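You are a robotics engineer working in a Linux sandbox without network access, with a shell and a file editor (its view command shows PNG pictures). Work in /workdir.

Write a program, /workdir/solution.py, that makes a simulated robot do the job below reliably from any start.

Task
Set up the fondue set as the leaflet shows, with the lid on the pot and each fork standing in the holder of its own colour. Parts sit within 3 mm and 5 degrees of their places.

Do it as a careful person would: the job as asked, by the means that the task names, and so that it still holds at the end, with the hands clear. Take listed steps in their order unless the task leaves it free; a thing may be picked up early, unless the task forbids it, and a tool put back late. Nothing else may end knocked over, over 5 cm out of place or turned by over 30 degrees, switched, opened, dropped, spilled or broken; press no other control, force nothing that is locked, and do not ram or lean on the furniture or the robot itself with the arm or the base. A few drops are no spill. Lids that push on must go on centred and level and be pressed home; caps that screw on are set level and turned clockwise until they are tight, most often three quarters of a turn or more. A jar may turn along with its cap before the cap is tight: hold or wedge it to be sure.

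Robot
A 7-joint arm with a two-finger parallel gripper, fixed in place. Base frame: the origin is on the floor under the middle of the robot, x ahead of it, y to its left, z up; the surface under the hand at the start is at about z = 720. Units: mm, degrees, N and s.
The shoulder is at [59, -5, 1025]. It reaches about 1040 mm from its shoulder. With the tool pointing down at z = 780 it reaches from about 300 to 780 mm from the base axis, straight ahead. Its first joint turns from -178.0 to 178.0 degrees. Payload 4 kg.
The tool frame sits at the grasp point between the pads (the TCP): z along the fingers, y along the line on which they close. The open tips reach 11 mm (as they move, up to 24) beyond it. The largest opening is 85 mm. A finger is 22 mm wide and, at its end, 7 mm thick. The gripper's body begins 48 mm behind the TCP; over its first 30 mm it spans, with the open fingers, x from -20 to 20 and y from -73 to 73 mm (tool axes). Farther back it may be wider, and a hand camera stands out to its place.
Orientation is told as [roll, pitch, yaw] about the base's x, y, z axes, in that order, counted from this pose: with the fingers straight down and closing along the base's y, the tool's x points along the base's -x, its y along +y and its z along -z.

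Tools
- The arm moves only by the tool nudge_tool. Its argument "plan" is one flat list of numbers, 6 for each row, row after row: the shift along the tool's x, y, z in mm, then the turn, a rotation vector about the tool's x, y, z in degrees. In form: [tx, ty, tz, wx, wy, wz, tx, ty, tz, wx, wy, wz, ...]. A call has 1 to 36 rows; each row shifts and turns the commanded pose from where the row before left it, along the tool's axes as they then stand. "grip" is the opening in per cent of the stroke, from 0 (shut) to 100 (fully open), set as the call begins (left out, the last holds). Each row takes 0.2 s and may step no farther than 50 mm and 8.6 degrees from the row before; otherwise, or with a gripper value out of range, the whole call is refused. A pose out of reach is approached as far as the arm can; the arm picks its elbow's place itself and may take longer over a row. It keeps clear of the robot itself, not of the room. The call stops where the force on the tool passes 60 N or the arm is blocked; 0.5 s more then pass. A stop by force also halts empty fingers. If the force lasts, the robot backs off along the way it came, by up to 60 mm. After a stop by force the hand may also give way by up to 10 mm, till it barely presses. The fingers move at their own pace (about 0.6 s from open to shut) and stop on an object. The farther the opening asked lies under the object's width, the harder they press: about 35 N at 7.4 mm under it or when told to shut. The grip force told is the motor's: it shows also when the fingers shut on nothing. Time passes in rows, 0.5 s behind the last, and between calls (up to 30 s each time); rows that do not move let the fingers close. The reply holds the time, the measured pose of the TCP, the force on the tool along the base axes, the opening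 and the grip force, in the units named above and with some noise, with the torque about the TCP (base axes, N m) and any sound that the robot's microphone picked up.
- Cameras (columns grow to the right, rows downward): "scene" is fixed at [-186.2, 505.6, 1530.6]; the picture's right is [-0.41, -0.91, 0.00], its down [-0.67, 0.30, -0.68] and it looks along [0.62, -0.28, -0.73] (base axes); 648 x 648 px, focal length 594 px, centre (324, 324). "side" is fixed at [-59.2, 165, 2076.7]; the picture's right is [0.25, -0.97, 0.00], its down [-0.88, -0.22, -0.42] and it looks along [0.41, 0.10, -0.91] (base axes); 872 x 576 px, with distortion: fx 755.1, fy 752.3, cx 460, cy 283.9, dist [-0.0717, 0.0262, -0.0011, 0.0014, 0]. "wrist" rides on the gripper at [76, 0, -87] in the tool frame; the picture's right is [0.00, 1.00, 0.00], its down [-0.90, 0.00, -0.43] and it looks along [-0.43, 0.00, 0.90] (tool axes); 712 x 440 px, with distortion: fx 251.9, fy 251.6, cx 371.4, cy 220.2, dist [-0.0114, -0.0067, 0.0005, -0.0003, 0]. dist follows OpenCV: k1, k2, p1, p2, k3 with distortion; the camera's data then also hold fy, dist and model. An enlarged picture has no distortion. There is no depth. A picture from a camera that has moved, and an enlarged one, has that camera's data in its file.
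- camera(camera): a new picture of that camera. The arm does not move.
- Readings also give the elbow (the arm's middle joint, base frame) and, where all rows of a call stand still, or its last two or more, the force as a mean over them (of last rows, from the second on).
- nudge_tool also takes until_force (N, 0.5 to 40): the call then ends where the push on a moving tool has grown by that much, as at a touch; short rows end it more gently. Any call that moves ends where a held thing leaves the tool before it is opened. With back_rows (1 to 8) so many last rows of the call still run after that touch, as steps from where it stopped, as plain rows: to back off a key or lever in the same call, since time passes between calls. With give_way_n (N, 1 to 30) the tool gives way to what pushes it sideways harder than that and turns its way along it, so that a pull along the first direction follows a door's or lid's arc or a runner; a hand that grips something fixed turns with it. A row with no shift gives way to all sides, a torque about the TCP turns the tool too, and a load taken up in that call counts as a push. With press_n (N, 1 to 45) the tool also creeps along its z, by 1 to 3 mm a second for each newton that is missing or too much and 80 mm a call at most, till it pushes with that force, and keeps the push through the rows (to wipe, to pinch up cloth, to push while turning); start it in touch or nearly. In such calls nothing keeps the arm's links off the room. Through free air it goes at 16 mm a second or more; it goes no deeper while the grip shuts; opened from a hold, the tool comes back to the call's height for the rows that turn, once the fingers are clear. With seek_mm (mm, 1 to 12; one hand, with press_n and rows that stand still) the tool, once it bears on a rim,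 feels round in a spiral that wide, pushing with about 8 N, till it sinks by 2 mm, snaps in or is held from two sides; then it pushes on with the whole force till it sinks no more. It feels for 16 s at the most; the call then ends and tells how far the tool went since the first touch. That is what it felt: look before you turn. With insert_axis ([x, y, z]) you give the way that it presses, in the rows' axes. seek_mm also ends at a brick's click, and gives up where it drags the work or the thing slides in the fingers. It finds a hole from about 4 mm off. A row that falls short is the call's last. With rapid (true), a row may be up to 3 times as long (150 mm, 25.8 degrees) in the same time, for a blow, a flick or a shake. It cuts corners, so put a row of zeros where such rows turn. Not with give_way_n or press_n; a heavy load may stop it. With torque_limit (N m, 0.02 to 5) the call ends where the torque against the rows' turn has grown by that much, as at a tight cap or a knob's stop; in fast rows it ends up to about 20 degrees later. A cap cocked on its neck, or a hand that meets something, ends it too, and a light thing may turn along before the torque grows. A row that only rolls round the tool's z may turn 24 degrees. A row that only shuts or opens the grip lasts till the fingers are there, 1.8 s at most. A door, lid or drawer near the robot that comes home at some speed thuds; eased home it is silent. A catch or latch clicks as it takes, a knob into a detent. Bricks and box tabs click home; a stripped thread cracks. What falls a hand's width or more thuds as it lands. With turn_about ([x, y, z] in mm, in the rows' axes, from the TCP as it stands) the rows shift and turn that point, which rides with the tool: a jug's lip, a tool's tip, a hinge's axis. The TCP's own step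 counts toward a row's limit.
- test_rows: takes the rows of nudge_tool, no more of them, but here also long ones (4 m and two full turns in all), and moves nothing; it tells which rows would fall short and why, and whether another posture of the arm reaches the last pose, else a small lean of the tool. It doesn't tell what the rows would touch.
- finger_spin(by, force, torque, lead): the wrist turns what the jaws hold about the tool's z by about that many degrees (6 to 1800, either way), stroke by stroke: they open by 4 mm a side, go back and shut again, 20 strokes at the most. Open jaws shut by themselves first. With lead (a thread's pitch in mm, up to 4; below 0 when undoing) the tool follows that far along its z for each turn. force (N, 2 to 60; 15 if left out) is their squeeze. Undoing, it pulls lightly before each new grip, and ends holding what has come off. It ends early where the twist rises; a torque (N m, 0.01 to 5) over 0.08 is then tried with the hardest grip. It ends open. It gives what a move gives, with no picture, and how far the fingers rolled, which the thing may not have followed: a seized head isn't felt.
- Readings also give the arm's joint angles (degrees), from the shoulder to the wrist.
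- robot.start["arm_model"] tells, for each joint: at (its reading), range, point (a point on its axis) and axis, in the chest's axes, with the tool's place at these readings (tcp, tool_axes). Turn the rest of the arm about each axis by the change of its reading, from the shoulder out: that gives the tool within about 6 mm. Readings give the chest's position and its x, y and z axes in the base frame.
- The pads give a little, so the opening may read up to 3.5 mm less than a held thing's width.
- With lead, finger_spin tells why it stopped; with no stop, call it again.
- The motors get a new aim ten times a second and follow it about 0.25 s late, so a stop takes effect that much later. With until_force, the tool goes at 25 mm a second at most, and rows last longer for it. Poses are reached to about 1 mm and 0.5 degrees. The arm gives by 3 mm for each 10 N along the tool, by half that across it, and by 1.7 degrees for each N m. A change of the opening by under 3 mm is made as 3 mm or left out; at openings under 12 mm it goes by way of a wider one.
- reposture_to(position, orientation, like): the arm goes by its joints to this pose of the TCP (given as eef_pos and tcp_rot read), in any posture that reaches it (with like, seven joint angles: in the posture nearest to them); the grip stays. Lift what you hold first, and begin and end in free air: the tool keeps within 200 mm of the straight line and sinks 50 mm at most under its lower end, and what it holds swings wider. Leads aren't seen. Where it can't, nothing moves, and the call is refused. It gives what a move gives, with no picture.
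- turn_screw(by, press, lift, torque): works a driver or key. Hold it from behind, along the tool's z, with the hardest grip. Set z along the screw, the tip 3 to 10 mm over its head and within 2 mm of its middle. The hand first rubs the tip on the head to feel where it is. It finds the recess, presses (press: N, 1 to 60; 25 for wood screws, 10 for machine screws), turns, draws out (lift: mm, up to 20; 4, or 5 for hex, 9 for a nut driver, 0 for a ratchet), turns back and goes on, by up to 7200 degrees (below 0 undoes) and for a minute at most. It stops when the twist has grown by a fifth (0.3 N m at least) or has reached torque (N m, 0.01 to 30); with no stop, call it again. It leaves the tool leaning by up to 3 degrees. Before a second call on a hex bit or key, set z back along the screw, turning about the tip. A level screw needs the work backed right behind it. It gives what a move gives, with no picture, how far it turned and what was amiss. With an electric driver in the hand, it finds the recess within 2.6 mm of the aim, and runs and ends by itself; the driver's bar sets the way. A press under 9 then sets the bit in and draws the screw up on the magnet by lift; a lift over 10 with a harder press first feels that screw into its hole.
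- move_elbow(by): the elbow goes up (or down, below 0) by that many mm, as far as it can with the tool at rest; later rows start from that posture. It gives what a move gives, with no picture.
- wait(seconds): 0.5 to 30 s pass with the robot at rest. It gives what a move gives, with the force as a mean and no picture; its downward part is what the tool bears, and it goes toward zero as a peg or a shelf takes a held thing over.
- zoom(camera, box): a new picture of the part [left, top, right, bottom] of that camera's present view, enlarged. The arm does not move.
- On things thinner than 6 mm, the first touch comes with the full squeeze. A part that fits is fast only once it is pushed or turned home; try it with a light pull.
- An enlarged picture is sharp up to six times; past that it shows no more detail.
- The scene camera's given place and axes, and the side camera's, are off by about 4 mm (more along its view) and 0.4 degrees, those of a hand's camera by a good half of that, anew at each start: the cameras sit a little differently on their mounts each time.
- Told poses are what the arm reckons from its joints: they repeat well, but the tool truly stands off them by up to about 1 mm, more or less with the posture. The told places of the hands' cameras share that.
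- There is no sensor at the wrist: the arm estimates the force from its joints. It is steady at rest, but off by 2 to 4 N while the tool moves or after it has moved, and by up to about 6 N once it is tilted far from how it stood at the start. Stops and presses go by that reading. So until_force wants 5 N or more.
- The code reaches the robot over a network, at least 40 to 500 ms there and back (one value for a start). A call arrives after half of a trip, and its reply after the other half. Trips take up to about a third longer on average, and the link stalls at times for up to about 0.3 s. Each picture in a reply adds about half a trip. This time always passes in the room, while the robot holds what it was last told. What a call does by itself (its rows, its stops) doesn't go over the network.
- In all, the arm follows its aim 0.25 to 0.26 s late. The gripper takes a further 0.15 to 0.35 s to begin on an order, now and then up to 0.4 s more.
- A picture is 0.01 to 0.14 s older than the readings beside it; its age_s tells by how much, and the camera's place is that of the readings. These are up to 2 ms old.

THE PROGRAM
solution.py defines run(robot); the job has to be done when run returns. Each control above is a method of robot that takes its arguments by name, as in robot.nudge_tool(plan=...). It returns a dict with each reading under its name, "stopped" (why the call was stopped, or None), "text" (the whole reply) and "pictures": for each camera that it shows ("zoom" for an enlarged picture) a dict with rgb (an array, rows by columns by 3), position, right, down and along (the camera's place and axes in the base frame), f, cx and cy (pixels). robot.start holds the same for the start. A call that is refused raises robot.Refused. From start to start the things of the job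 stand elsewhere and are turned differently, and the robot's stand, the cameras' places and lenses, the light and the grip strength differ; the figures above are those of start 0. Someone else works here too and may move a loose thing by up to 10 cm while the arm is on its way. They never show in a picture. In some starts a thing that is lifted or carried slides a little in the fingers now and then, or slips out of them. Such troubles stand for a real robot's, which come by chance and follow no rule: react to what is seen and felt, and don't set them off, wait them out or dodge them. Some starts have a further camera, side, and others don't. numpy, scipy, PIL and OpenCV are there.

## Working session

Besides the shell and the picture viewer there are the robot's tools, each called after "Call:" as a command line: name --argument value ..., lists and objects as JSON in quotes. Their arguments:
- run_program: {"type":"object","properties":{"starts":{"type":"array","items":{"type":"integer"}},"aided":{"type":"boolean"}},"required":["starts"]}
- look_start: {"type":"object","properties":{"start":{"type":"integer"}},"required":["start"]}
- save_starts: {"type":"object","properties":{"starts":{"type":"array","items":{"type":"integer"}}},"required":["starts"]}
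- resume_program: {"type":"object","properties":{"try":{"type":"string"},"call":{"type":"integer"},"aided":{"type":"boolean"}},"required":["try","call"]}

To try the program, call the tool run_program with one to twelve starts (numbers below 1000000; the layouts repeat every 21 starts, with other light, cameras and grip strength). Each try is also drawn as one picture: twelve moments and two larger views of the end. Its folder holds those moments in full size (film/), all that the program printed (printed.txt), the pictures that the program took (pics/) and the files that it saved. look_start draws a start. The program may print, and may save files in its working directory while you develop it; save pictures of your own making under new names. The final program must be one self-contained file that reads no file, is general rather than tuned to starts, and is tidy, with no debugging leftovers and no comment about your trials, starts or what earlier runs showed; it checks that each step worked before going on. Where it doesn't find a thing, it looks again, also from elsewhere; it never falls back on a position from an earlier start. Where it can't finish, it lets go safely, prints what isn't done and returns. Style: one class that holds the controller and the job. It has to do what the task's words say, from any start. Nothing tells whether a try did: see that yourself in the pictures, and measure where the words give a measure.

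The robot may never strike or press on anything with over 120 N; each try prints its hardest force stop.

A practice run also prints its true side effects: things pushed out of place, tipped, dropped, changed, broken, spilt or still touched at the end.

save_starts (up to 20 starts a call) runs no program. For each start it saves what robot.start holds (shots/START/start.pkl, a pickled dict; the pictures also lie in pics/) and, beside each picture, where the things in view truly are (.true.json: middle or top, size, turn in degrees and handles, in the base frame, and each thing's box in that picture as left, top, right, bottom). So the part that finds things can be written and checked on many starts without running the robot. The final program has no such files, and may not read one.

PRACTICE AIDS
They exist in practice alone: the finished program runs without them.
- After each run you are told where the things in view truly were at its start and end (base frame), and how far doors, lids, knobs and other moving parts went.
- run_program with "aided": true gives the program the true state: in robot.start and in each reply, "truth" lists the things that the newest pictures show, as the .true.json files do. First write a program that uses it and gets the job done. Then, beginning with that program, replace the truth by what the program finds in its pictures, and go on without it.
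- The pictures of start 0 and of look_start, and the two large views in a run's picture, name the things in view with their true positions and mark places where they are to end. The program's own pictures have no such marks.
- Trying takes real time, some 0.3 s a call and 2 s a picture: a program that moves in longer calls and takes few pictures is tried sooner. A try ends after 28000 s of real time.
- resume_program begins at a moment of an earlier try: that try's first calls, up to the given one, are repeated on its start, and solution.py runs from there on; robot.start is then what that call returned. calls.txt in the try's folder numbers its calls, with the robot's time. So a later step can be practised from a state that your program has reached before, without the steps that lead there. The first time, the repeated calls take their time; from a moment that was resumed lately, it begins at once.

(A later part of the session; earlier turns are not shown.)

View /workdir/runs/057_start185/film.png

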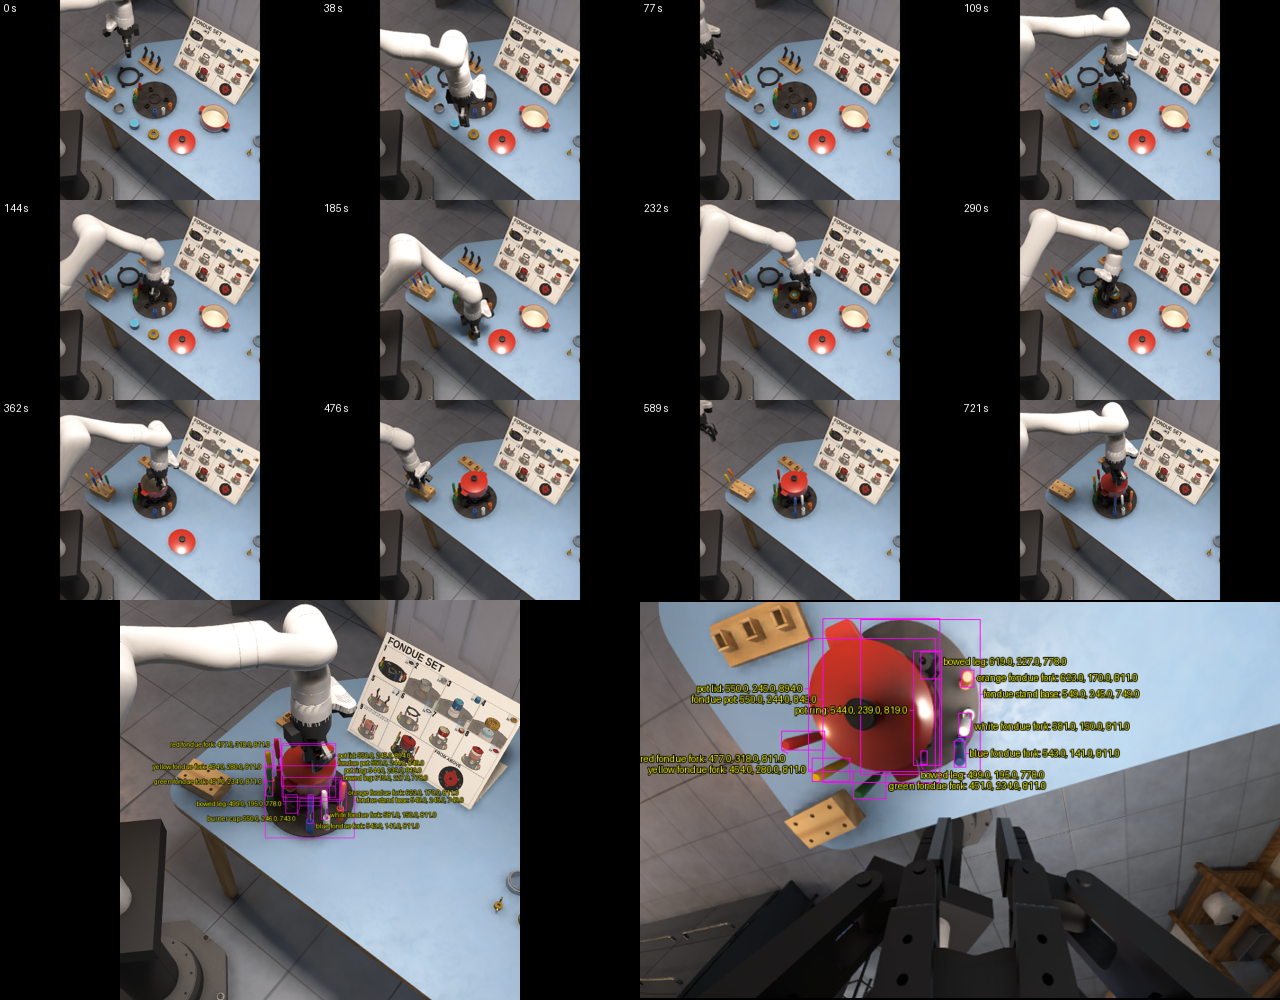

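```bash
cd /workdir && sed -n 560,1120p solution.py
```

```text
    found = [np.zeros((0, 3))]
    for view in views:
        pixels, inside = project(view, points)
        inside &= in_sight(points, view.camera[:3, 3], [*things, *view.hand])
        if inside.any():
            found.append(sample(view.colour, pixels[inside]))
    return np.vstack(found)


def tint_share(kind, pose, views, others=()):
    """The share of a thing's tinted surface that the views show in that tint."""
    matches = []
    for tint in dict.fromkeys(body.tint for body in SOLIDS[kind] if body.tint):
        points = apply(pose, cloud_of([body for body in SOLIDS[kind] if body.tint == tint]))
        colours = colours_at(points[::len(points) // 1500 + 1], views, [(SOLIDS[kind], pose), *others])
        matches.extend(has_tint(colours, tint))
    return float(np.mean(matches)) if matches else 1.0


def flat_maps(views, grid, tints):
    """Edge directions and tints on a level grid, as the mean of the views that show each cell."""
    maps, count = np.zeros((2 + len(tints), *grid.shape[:2]), np.float32), np.zeros(grid.shape[:2], np.float32)
    for view in views:
        pixels, shown = project(view, grid)
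        coarse = grid[::4, ::4]
        free = in_sight(coarse.reshape(-1, 3), view.camera[:3, 3], view.hand).reshape(coarse.shape[:2])
        free = cv2.erode(free.astype(np.uint8), np.ones((3, 3), np.uint8))
        shown &= cv2.resize(free, grid.shape[1::-1], interpolation=cv2.INTER_NEAREST) > 0
        tones, colour = sample(view.tones, pixels), sample(view.colour, pixels)
        gx, gy = cv2.Sobel(tones, cv2.CV_32F, 1, 0) / 4, cv2.Sobel(tones, cv2.CV_32F, 0, 1) / 4
        energy = (np.sum(gx * gx + gy * gy, 2) + 0.8) / np.maximum(sample(view.heeded, pixels), 1e-3)
        layers = [np.sum(gy * gy - gx * gx, 2) / energy, -2 * np.sum(gx * gy, 2) / energy]
        maps += shown * np.array(layers + [has_tint(colour, tint) for tint in tints], np.float32)
        count += shown
    return maps / np.maximum(count, 1)


def search(kind, rest, face, period, views, centre, reach, cell=2.0):
    """The likeliest places of a thing that lies as rest says, its telling face at the height face.

    Returns (score, pose) pairs, the best first.
    """
    solids, eye = SOLIDS[kind], np.array([0.3, 0.2, 1e5])
    points, directions, _ = visible_edges(solids, rest, eye)
    on_face = (np.abs(points[:, 2] - face) < 7) & (np.abs(directions[:, 2]) < 0.5)
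    points, directions = points[on_face], directions[on_face]
    tints = visible_tints(solids, rest, eye)
    steps = np.arange(-reach, reach, cell)
    grid = np.dstack([*np.meshgrid(centre[0] + steps, centre[1] + steps), np.full((len(steps),) * 2, face)])
    maps = flat_maps(views, grid, tints)
    span = norm(points[:, :2], axis=1).max()
    half = int(max(norm(p[:, :2], axis=1).max(initial=0) for p in [points, *tints.values()]) / cell) + 2

    def response(layer, where, values):
        kernel = np.zeros((2 * half + 1,) * 2, np.float32)
        cells = np.round(where[:, :2] / cell).astype(int) + half
        np.add.at(kernel, (cells[:, 1], cells[:, 0]), values / max(len(where), 1))
        return cv2.filter2D(layer, -1, kernel, borderType=cv2.BORDER_CONSTANT)

    best, best_yaw = np.full(grid.shape[:2], -1.0), np.zeros(grid.shape[:2])
    for yaw in np.arange(0, period, max(3.0, np.degrees(2.5 * cell / span))) if period else [0.0]:
        spin = turn("z", yaw)
        doubled = 2 * np.radians(bearing(directions.T) + yaw)
        score = sum(response(layer, apply(spin, points), part(doubled)) for layer, part in zip(maps, (np.cos, np.sin)))
        shares = [response(layer, apply(spin, where), 1.0) for layer, where in zip(maps[2:], tints.values())]
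        score = score * (0.15 + 0.85 * np.mean(shares, 0)) if shares else score
        best_yaw[score > best] = yaw
        best = np.maximum(best, score)
    found = []
    for _ in range(6):
        row, column = np.unravel_index(best.argmax(), best.shape)
        found.append((best[row, column], level([*grid[row, column, :2], 0], best_yaw[row, column]) @ rest))
        cv2.circle(best, (int(column), int(row)), int(min(span, 40) / cell), -1.0, -1)
    return found


def rods(tint, views, things, centre, reach, cell=4.0):
    """Poses along the rods of that tint that the views show round the centre, apart from the known things."""
    steps = np.arange(-reach, reach, cell)
    grid = centre + np.stack(np.meshgrid(steps, steps, np.arange(cell / 2, 200, cell)), -1)
    votes = []
    for view in views:
        verdict = np.where(has_tint(view.colour, tint), 1, -2).astype(np.float32)
        for solids, pose in [*things, *view.hand]:
            for body in solids:
                pixels, inside = project(view, apply(pose, body.skin))
                if body.tint in (tint, None) and inside.any():
                    cv2.fillConvexPoly(verdict, cv2.convexHull(np.round(pixels[inside]).astype(np.int32)), 0)
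        pixels, shown = project(view, grid.reshape(len(steps), -1, 3))
        votes.append((sample(verdict, pixels) * shown).reshape(grid.shape[:3]))
    labels = label(np.sum(votes, 0) > 1.7, np.ones((3, 3, 3)))[0]
    found = []
    for number in 1 + np.argsort(-np.bincount(labels.ravel())[1:])[:12]:
        points = grid[labels == number]
        middle = points.mean(0)
        axis = np.linalg.svd(points - middle, full_matrices=False)[2][0]
        if 35 < np.ptp(points @ axis) < 120:
            found += [shift(*middle) @ swing(UP, sign * axis) for sign in (-1, 1)]
    return found[:8]


def trace(kind, pose, view, others, reach):
    """Looks across each visible edge of a thing for the edges in the picture, up to reach mm to either side.

    Returns rows of point, direction of the search, whether it is an outline, weight, pixel size, six offsets and
    their six strengths.
    """
    eye = view.camera[:3, 3]
    points, directions, outline = visible_edges(SOLIDS[kind], pose, eye, [*others, *view.hand])
    across = np.cross(unit(points - eye), directions)
    keep = project(view, points)[1] & (norm(across, axis=1) > 0.15)
    if keep.sum() < 6:
        return np.zeros((0, 21))
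    edges = np.c_[points, unit(across), outline][keep]
    weights = evened(edges, ((0.6 + 0.4 * outline) * norm(across, axis=1))[keep])
    points, across = edges[:, :3], edges[:, 3:6]
    pixel = np.median(apply(inv(view.camera), points)[:, 2]) / view.focal[0]
    count = int(reach / pixel) + 5
    offsets = np.arange(-count, count + 1) * pixel
    line = points[:, None] + offsets[:, None] * across[:, None]
    along = 1.5 * pixel * np.cross(across, unit(points - eye))[:, None]
    middle, shown = project(view, line)
    beside = project(view, line + along)[0] - middle
    tones = [sample(view.tones, middle + k * beside) for k in (-1, 0, 1)]
    mean = sum(tones) / 3
    slope = norm(mean[:, 2:] - mean[:, :-2], axis=2) * shown[:, 1:-1]
    oblique = norm(tones[2] - tones[0], axis=2)[:, 2:-2] / 1.5
    before, peak, after = slope[:, :-2], slope[:, 1:-1], slope[:, 2:]
    excess = np.maximum(peak - 0.7 * oblique - 2 * view.grain, 0) * ((peak > before) & (peak >= after))
    excess *= sample(view.heeded, middle[:, 2:-2])
    curvature = np.minimum(before - 2 * peak + after, -1e-6)
    places = offsets[2:-2] + pixel * np.clip((before - after) / (2 * curvature), -1, 1)
    top = np.argsort(-excess, 1)[:, :6]
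    strengths = np.take_along_axis(excess / (excess + 0.35), top, 1)
    return np.c_[edges, weights, np.full(len(points), pixel), np.take_along_axis(places, top, 1), strengths]


def levers(rows, frame):
    """How far each traced edge goes across itself for a unit step (mm, degree) along or about the frame's axes,
    and for each mm by which the thing looks stouter than it is.
    """
    across = rows[:, 3:6]
    turns = np.radians(np.cross(rows[:, :3] - frame[:3, 3], across))
    return np.c_[across @ frame[:3, :3], turns @ frame[:3, :3], rows[:, 6]]


def evened(edges, weights):
    """Gives more weight to the few edges that alone tell of some motion, such as the ends of a long thing."""
    arms = levers(edges, shift(*edges[:, :3].mean(0)))[:, :6]
    pull = np.sum(arms @ inv(arms.T * weights @ arms / weights.sum() + 0.01 * np.eye(6)) * arms, 1)
    return weights * np.clip(pull / np.average(pull, weights=weights), 0.5, 6)


def agreement(rows, moved, blur):
    """For each edge, moved across by moved: how well the picture bears it out, and where it shows it."""
    gaps = rows[:, 9:15] - moved[:, None]
    votes = rows[:, 15:] * np.exp(-0.5 * (gaps / np.maximum(blur, 0.8 * rows[:, 8:9])) ** 2)
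    best = votes.argmax(1)[:, None]
    return np.take_along_axis(votes, best, 1)[:, 0], np.take_along_axis(rows[:, 9:15], best, 1)[:, 0]


def scatter_step(rows, arms, so_far, reach, blur):
    """The step, in units of the prior's spread, that best lays the edges on the picture's: by random search."""
    rows, arms = rows[::len(rows) // 500 + 1], arms[::len(rows) // 500 + 1]
    cell, size = max(blur / 6, 0.15), len(so_far)
    table = np.array([sum(agreement(rows, np.full(len(rows), s), b)[0] for b in (blur, max(blur / 4, 0.35)))
                      for s in np.arange(-reach, reach, cell)]).T
    table = np.pad(table * (rows[:, 7] / rows[:, 7].sum())[:, None], ((0, 0), (1, 1))).astype(np.float32)
    shape = np.linalg.cholesky(inv(np.eye(size) + arms.T @ arms / len(arms) / (0.4 * reach) ** 2))
    random, steps = np.random.default_rng(0), np.zeros((1, size))
    for width, kept in ((1.2, 80), (0.4, 50), (0.2, 25), (0.1, 1)):
        tries = steps[random.integers(len(steps), size=1500)] + width * random.normal(size=(1500, size)) @ shape.T
        steps = np.vstack([steps, tries])
        cells = np.clip(((steps @ arms.T + reach) / cell + 1.5).astype(int), 0, table.shape[1] - 1)
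        score = 60 * table[np.arange(len(rows)), cells].sum(1) - 0.5 * np.sum((so_far + steps) ** 2, 1)
        steps = steps[np.argsort(-score)[:kept]]
    return steps[0]


def settle_step(rows, arms, so_far, blur):
    """The same by reweighted least squares, for a model that already lies close."""
    step = np.zeros(len(so_far))
    trust = min(1.0, 100 / rows[:, 7].sum()) / 0.2 ** 2
    for _ in range(10):
        votes, places = agreement(rows, arms @ step, blur)
        weighted = arms.T * (trust * votes * rows[:, 7])
        step = np.linalg.solve(weighted @ arms + np.eye(len(step)), weighted @ places - so_far)
    return step


def fit(kind, guess, views, slack, others=(), frame=None, reach=6.0):
    """Fits a thing to the edges in the views. It may stand off the guess by about slack along and about the
    frame's axes. Returns its pose, and the share of its edges that the pictures bear out.
    """
    frame, slack = guess if frame is None else frame, np.r_[slack, SWELL]
    total, pose, support = np.zeros(7), guess, 0.0
    rounds = [(reach, reach / 6), (reach / 2, reach / 12)] if reach > 3 else []
    for span, blur in rounds + [(2.0, 0.35), (1.2, None), (1.0, None)]:
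        rows = np.vstack([trace(kind, pose, view, others, span) for view in views])
        if len(rows) < 12:
            return guess, 0.0
        arms = levers(rows, shift(*frame[:3, :3] @ (total * slack)[:3]) @ frame) * slack
        total[6] = 0
        step = scatter_step(rows, arms, total, span, blur) if blur else settle_step(rows, arms, total, 0.3)
        total = total + step
        pose = frame @ motion(total * slack) @ inv(frame) @ guess
        support = np.average(agreement(rows, arms @ step, 0.35)[0], weights=rows[:, 7])
    return pose, support


def fit_held(kind, guess, views):
    """Fits a thing in the fingers: where it was gripped, unless the views speak for its having slid or swung.

    A fork may also slide a long way along its own axis, into the hand as well as out of it.
    """
    tool = views[0].tool
    frame = tool @ turn("y", np.degrees(np.arctan2(-tool[2, 0], -tool[2, 2])))
    pose, support = fit(kind, guess, views, [0.2, 0.6, 0.3, 1, 0.3, 0.6], (), frame, 4)
    options, loose = [(0.06, pose, support)], [0.6, 0.6, 3, 2, 5, 8 if kind == "collar" else 1]
    options += [(0.0, *fit(kind, shift(*frame[:3, 2] * drop) @ guess, views, loose, (), frame, 14))
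                for drop in range(-8, 33, 8)]
    if kind in FORKS and support < SURE:
        options += [(0.07, *fit(kind, guess @ shift(z=along), views, [0.3, 0.6, 3, 1, 0.5, 1], (), frame, 8))
                    for along in range(-24, 57, 8)]
    return max(options, key=lambda option: option[0] + option[2])[1:]


def calibrate(kind, sightings):
    """The turn and shift of the camera on its mount that make all sightings of a level thing agree.

    A sighting is a camera's pose and the thing's pose as that camera sees it. Returns the camera's
    correction and the thing's pose.
    """
    points = thing_cloud(kind)[::40]
    first = sightings[0][1]
    start = level(first[:3, 3], yaw_of(first))

    def misses(values):
        correction, pose = motion(values[:6]), start @ motion(values[6:])
        found = [values[:6] / [2.5, 2.5, 2.5, 0.2, 0.2, 0.2], values[9:11] / 0.05, [(pose[2, 3] - TABLE) / 0.4]]
        for camera, seen in sightings:
            wanted, local = apply(inv(camera) @ seen, points), apply(inv(camera @ correction) @ pose, points)
            found.append((local[:, :2] * wanted[:, 2:] / local[:, 2:] - wanted[:, :2]).ravel() * 4 / len(points) ** 0.5)
        return np.concatenate(found)

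    values = least_squares(misses, np.zeros(12)).x
    return motion(values[:6]), start @ motion(values[6:])


# ---------------------------------------------------------------- the arm's ways

CRUISE = TABLE + 235
ROOMY = 25.0
HOPELESS = -1000.0
DETOUR = -70.0
ASLANT = 12.0
ROLLING = 60.0


def azimuth(position):
    return bearing(position - SHOULDER)


def distance_out(position):
    return norm((position - SHOULDER)[:2])


def polar(angle, distance, height):
    return np.r_[(SHOULDER + distance * heading(angle))[:2], height]


def wrist_of(tool):
    return apply(tool, [0, 0, -WRIST_LENGTH]) - SHOULDER


def twist_of(tool):
    """The wrist's roll from the middle of its range, where the camera is on the far side."""
    return wrap(yaw_of(tool @ FINGERS_DOWN) + 180 - azimuth(tool[:3, 3]))


def posture(tool, radius):
    """The angles of shoulder, elbow and wrist, with the elbow up and the wrist that far out.

    The wrist's angle is below zero when the fingers point farther out than the forearm.
    """
    wrist = wrist_of(tool)
    span = np.clip(np.hypot(radius, wrist[2]), 150, UPPER_ARM + FOREARM - 1)
    elbow = np.arccos((span ** 2 - UPPER_ARM ** 2 - FOREARM ** 2) / (2 * UPPER_ARM * FOREARM))
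    forearm = np.arctan2(radius, wrist[2]) + np.arctan2(UPPER_ARM * np.sin(elbow), FOREARM + UPPER_ARM * np.cos(elbow))
    out, up = tool[:2, 2] @ unit(wrist[:2]), tool[2, 2]
    bend = np.arccos(np.clip(out * np.sin(forearm) + up * np.cos(forearm), -1, 1))
    return np.degrees([forearm - elbow, elbow, np.copysign(bend, out * np.cos(forearm) - up * np.sin(forearm))])


def bend_of(tool):
    return posture(tool, norm(wrist_of(tool)[:2]))[2]


def leeway(tool):
    """The least and the greatest shift away from the robot with which the arm reaches the pose in that posture."""
    radii = np.arange(150.0, UPPER_ARM + FOREARM, 2.0)
    shoulder, elbow, bend = posture(tool, radii)
    possible = (shoulder > 8) & (elbow > 14) & (elbow < 142) & (bend > 8) & (bend < 112)
    shifts = radii[possible] - norm(wrist_of(tool)[:2])
    return (shifts[0], shifts[-1]) if len(shifts) else (0.0, 0.0)


def in_reach(tool):
    least, most = leeway(tool)
    return shift(*np.clip(0, least + 3, most - 3) * heading(bearing(wrist_of(tool)))) @ tool


def strain(tool):
    """How awkward the pose is for the arm."""
    if tool[2, 2] > -0.3:
        return -HOPELESS
    lean, twist, (least, most) = angle_between(tool[:3, 2], -UP), abs(twist_of(tool)), leeway(tool)
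    if min(-least, most) < 2:
        return -HOPELESS
    return (0.25 * lean + 10 * max(lean - 58, 0) + 0.01 * twist + 0.4 * max(twist - 155, 0)
            + max(20 - bend_of(tool), 0) + 0.2 * max(30 - min(-least, most), 0))


def close_to(tool, goal, distance, angle):
    error = step_of(inv(tool) @ goal)
    return norm(error[:3]) < distance and norm(error[3:]) < angle


def line(start, end, pace, turning=8):
    """Poses on the straight way, no farther apart than pace and turning."""
    step = step_of(inv(start) @ end)
    count = int(max(1, np.ceil(norm(step[:3]) / pace), np.ceil(norm(step[3:]) / turning)))
    return [start @ motion(step * (k + 1) / count) for k in range(count)]


def densely(path):
    return path[:1] + [pose for start, end in zip(path, path[1:]) for pose in line(start, end, 8, 4)]


def arc(start, end, roll, bulge):
    """Poses on the way round the robot, bulging toward it, the wrist rolling by roll."""
    ends = [np.array([azimuth(pose[:3, 3]), distance_out(pose[:3, 3]), pose[2, 3]]) for pose in (start, end)]
    change = np.r_[wrap(ends[1][0] - ends[0][0]), (ends[1] - ends[0])[1:]]
    yaw, spin = yaw_of(start @ FINGERS_DOWN), roll + change[0]
    first, last = inv(level(start[:3, 3], yaw)) @ start, inv(level(end[:3, 3], yaw + spin)) @ end
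    lean = step_of(inv(first) @ last)
    length = norm(end[:3, 3] - start[:3, 3]) + 2 * abs(bulge)
    count = int(max(1, np.ceil(length / 25), np.ceil((abs(spin) + norm(lean)) / 7.5)))
    return [level(polar(*(ends[0] + share * change - [0, bulge * np.sin(np.pi * share), 0])), yaw + share * spin)
            @ first @ motion(share * lean) for share in np.arange(1, count + 1) / count]


def viewpoint(target, twist=0.0, lean=0.0, height=CRUISE):
    """The tool's pose at that height from which the camera sees the target past the fingers."""
    tool = hand_pose(height * UP, azimuth(target) - 180 + twist, lean)
    eye, ray = apply(tool, MOUNT[:3, 3]), tool[:3, :3] @ [-0.15, 0, 1]
    return shift(*(target - eye - ray * (target[2] - eye[2]) / ray[2])) @ tool


def gap(obstacles, cloud, tools):
    """The room that the cloud, riding on the tool, has at each of those poses."""
    points = np.array([apply(tool, cloud) for tool in tools])
    return np.minimum(obstacles.query(points, distance_upper_bound=ROOMY)[0].min(1), ROOMY)


def is_clear(obstacles, cloud, tools):
    """Whether the cloud has room all along the way; next to a narrow end it needs less."""
    rooms, places = gap(obstacles, cloud, tools), np.array(tools)[:, :3, 3]
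    allowed = [rooms[end] - 1 + 0.15 * norm(places - places[end], axis=1) for end in (0, -1)]
    return np.all(rooms > np.clip(np.minimum(*allowed), 5, 14))


def middle_of(name, pose):
    cloud = thing_cloud(name)
    return apply(pose, (cloud.min(0) + cloud.max(0)) / 2)


def lowest(name, pose):
    return apply(pose, thing_cloud(name))[:, 2].min()


def spins(name, pose):
    """The poses in which a part fits where it fits in that pose."""
    return [pose @ turn("z", spin) for spin in range(0, 360, HANDLING[kind_of(name)].spin)]


def sits(name, pose, seat):
    """Whether a part is in its seat; a fork may lean as far as the mouth of its holder lets it."""
    offset, spin = inv(seat) @ pose, HANDLING[kind_of(name)].spin
    if name in FORKS:
        mouth = (HOLDER_TOP - PLATE_TOP) * UP
        return norm(apply(offset, mouth) - mouth) < 4 and tilt_of(offset) < 7
    twisted = abs(wrap(yaw_of(offset), spin)) if spin > 30 else 0.0
    return norm(offset[:3, 3]) < 3 and max(tilt_of(offset), twisted) < 5


# ---------------------------------------------------------------- the job


class FondueSetter:
    def __init__(self, robot):
        self.robot, self.reading = robot, robot.start
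        self.mount, self.lens = MOUNT, lens_of(robot.start["pictures"]["wrist"])
        self.table_colour = None
        self.poses, self.homes, self.seats, self.done, self.unreached = {}, {}, dict(SEATS), [], []
        self.held, self.grasp, self.first_hold, self.hold = None, None, None, None

    # ------------------------------------------------------------ moving

    def tool(self):
        return shift(*self.reading["eef_pos"]) @ turn("xyz", self.reading["tcp_rot"]) @ FINGERS_DOWN

    def width(self):
        return self.reading["grip_width"]

    def move(self, path, pace=45.0, **options):
        """Moves the tool through the poses. Returns whether it got through, with no stop and in reach."""
        while path:
            poses = [self.tool()]
            for pose in path:
                poses += line(poses[-1], pose, pace)
            poses, path = poses[:36], poses[36:]
            rows = [step_of(inv(a) @ b) for a, b in zip(poses, poses[1:])] + [np.zeros(6)]
            self.reading = self.robot.nudge_tool(plan=np.ravel(rows).tolist(), **options)
            if self.reading["stopped"] or not close_to(self.tool(), poses[-1], 7, 3):
                return False
        return True

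    def settle(self, goal):
        """Takes out what is left of the way to the goal."""
        if not close_to(self.tool(), goal, 1.2, 0.6):
            self.move([goal], 15)

    def grip(self, opening):
        self.reading = self.robot.nudge_tool(plan=[0.0] * 6, grip=100 * min(opening / FULL_OPENING, 1))

    def obstacles(self, skipped=None, floor=0.0):
        """The surfaces of all things but the skipped one, as far as they rise over the floor."""
        points = np.vstack([SHOULDER, *[apply(pose, thing_cloud(name)) for name, pose in self.poses.items()
                                        if name != skipped]])
        return cKDTree(points[points[:, 2] > floor], balanced_tree=False, compact_nodes=False)

    def load(self):
        """The hand and what it holds, as points in the tool's frame."""
        hand = hand_cloud(round(self.width()))
        return np.vstack([hand, apply(self.hold, thing_cloud(self.held))]) if self.held else hand

    def roll_to(self, goal):
        """By how much the wrist rolls on its way to the goal, within its range."""
        joint = self.reading["joint angles"][6]
        return twist_of(goal) - joint - wrap(twist_of(self.tool()) - joint)

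    def route(self, goal):
        """The lowest way up, round and down to the goal that keeps clear of all things, and the room on it."""
        start, cloud, obstacles = self.tool(), self.load(), self.obstacles(self.held)
        hang = max(tool[2, 3] - apply(tool, cloud)[:, 2].min() for tool in (start, goal))
        heights = np.arange(min(TABLE + 40 + hang if self.held else CRUISE, TABLE + 400), TABLE + 420, 20)
        for height, bulge in product(heights, (0, -30, 30, -60, 60, 80, -100, 100) if self.held else (0,)):
            first, last = (raised(tool, max(height - tool[2, 3], 0)) for tool in (start, goal))
            over = [in_reach(tool) for tool in [first, *arc(first, last, self.roll_to(goal), bulge)]]
            if is_clear(obstacles, cloud, over[::4] + over[-1:]) and is_clear(obstacles, cloud, densely(over)):
                break
        path = [in_reach(tool) for tool in line(start, first, 30)[:-1] + over + line(last, goal, 30)[:-1]] + [goal]
        return path, gap(obstacles, cloud, densely([start, *path])).min()

    def travel(self, goal):
        """Goes to the goal clear of all things, by feel where it is tight. Returns whether the tool got there."""
        for attempt in range(3):
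            if attempt == 2 or self.contorted() and not self.held:
                self.unfold(azimuth(self.tool()[:3, 3]))
            path, room = self.route(goal)
            if self.move(path, **({"until_force": 14} if room < 3 else {})):
                return True
            if self.reading["stopped"]:
                break
        if not self.held or self.holding():
            self.unreached.append(goal)
        return False

    def contorted(self):
        joints = self.reading["joint angles"]
        return abs(joints[2]) > 80 or abs(joints[4]) > 125 or joints[5] < -5

    def unfold(self, angle):
        """Brings the arm into its working posture, high over the table."""
        if self.contorted():
            with suppress(self.robot.Refused):
                self.reading = self.robot.move_elbow(by=200)
        for height in (TABLE + 300, TABLE + 400):
            if self.tool()[2, 3] < height:
                self.move([in_reach(raised(self.tool(), height - self.tool()[2, 3]))])
        if self.tool()[2, 3] > TABLE + 290:
            with suppress(self.robot.Refused):
                self.reading = self.robot.reposture_to(position=polar(angle, 460, TABLE + 400).tolist(),
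                                                       orientation=[0, 0, wrap(angle - 180)],
                                                       like=[angle, 20, 0, 70, 0, 90, 0])

    # ------------------------------------------------------------ looking

    def look(self, points=None):
        """A picture of the hand's camera, enlarged to the points."""
        box = self.frame_round(points) if points is not None else None
        reply = self.robot.zoom(camera="wrist", box=box) if box else self.robot.camera(camera="wrist")
        picture = reply["pictures"]["zoom" if box else "wrist"]
        tool = told_camera(picture) @ inv(MOUNT)
        tool[:3, 3] = self.reading["eef_pos"]
        view = view_of(picture, tool @ self.mount, [(hand_solids(round(self.width())), tool)])
        view.tool = tool
        if self.table_colour is None:
            self.table_colour = table_colour(view)
        return balance(view, self.table_colour)

    def frame_round(self, points):
        pixels, inside = project(SimpleNamespace(camera=self.tool() @ self.mount, **self.lens), points)
        if not inside.any():
            return None
        size = self.lens["size"]
        low, high = pixels[inside].min(0) - 18, pixels[inside].max(0) + 18
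        half = size / 2 * np.clip(np.max((high - low) / size), 1 / 6, 1)
        centre = np.clip((low + high) / 2, half, size - half)
        return [int(round(value)) for value in (*(centre - half), *(centre + half))]

    def look_at(self, *names):
        return self.look(np.vstack([apply(self.poses[name], thing_cloud(name)) for name in names]))

    def others(self, *names):
        return [(SOLIDS[name], pose) for name, pose in self.poses.items() if name not in (*names, "leaflet")]

    def face(self, target, offset=(0, 0), twist=0.0, height=CRUISE):
        """Goes to a pose from which the camera sees the target, the tool standing aside by the offset."""
        obstacles, cloud = self.obstacles(), self.load()
        wishes = [viewpoint(target, twist, lean, height + rise) @ shift(*offset)
                  for rise in (0, 50, 110) for lean in (0, 15, -15, 30, -30)]
        goals = [in_reach(wish) for wish in wishes]
        ratings = gap(obstacles, cloud, goals) - 0.1 * norm(np.subtract(goals, wishes)[:, :3, 3], axis=1)
        self.travel(goals[np.round(ratings).argmax()])

    def views_of(self, names, offsets=((0, -70), (0, 70))):
        """Enlarged pictures of the things from several sides."""
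        views = []
        for offset in offsets:
            self.face(middle_of(names[0], self.poses[names[0]]), offset)
            views.append(self.look_at(*names))
        return views

    def refit(self, name, views, slack, reach=6.0, frame=None):
        """Measures a thing anew near where it is thought to be. Returns whether it is seen there."""
        pose, support = fit(name, self.poses[name], views, slack, self.others(name), frame, reach)
        if support > SURE:
            self.poses[name] = pose
        return support > SURE

    # ------------------------------------------------------------ finding the things

    def base_guesses(self):
        """Places where the base may stand: as the fixed cameras show it, then as a sweep of the hand's does."""
        found = []
        for name, picture in self.robot.start["pictures"].items():
            if name != "wrist":
                view = view_of(picture, told_camera(picture))
                found += search("base", shift(z=TABLE), TABLE + PLATE_TOP, 0, [balance(view, table_colour(view))],
```

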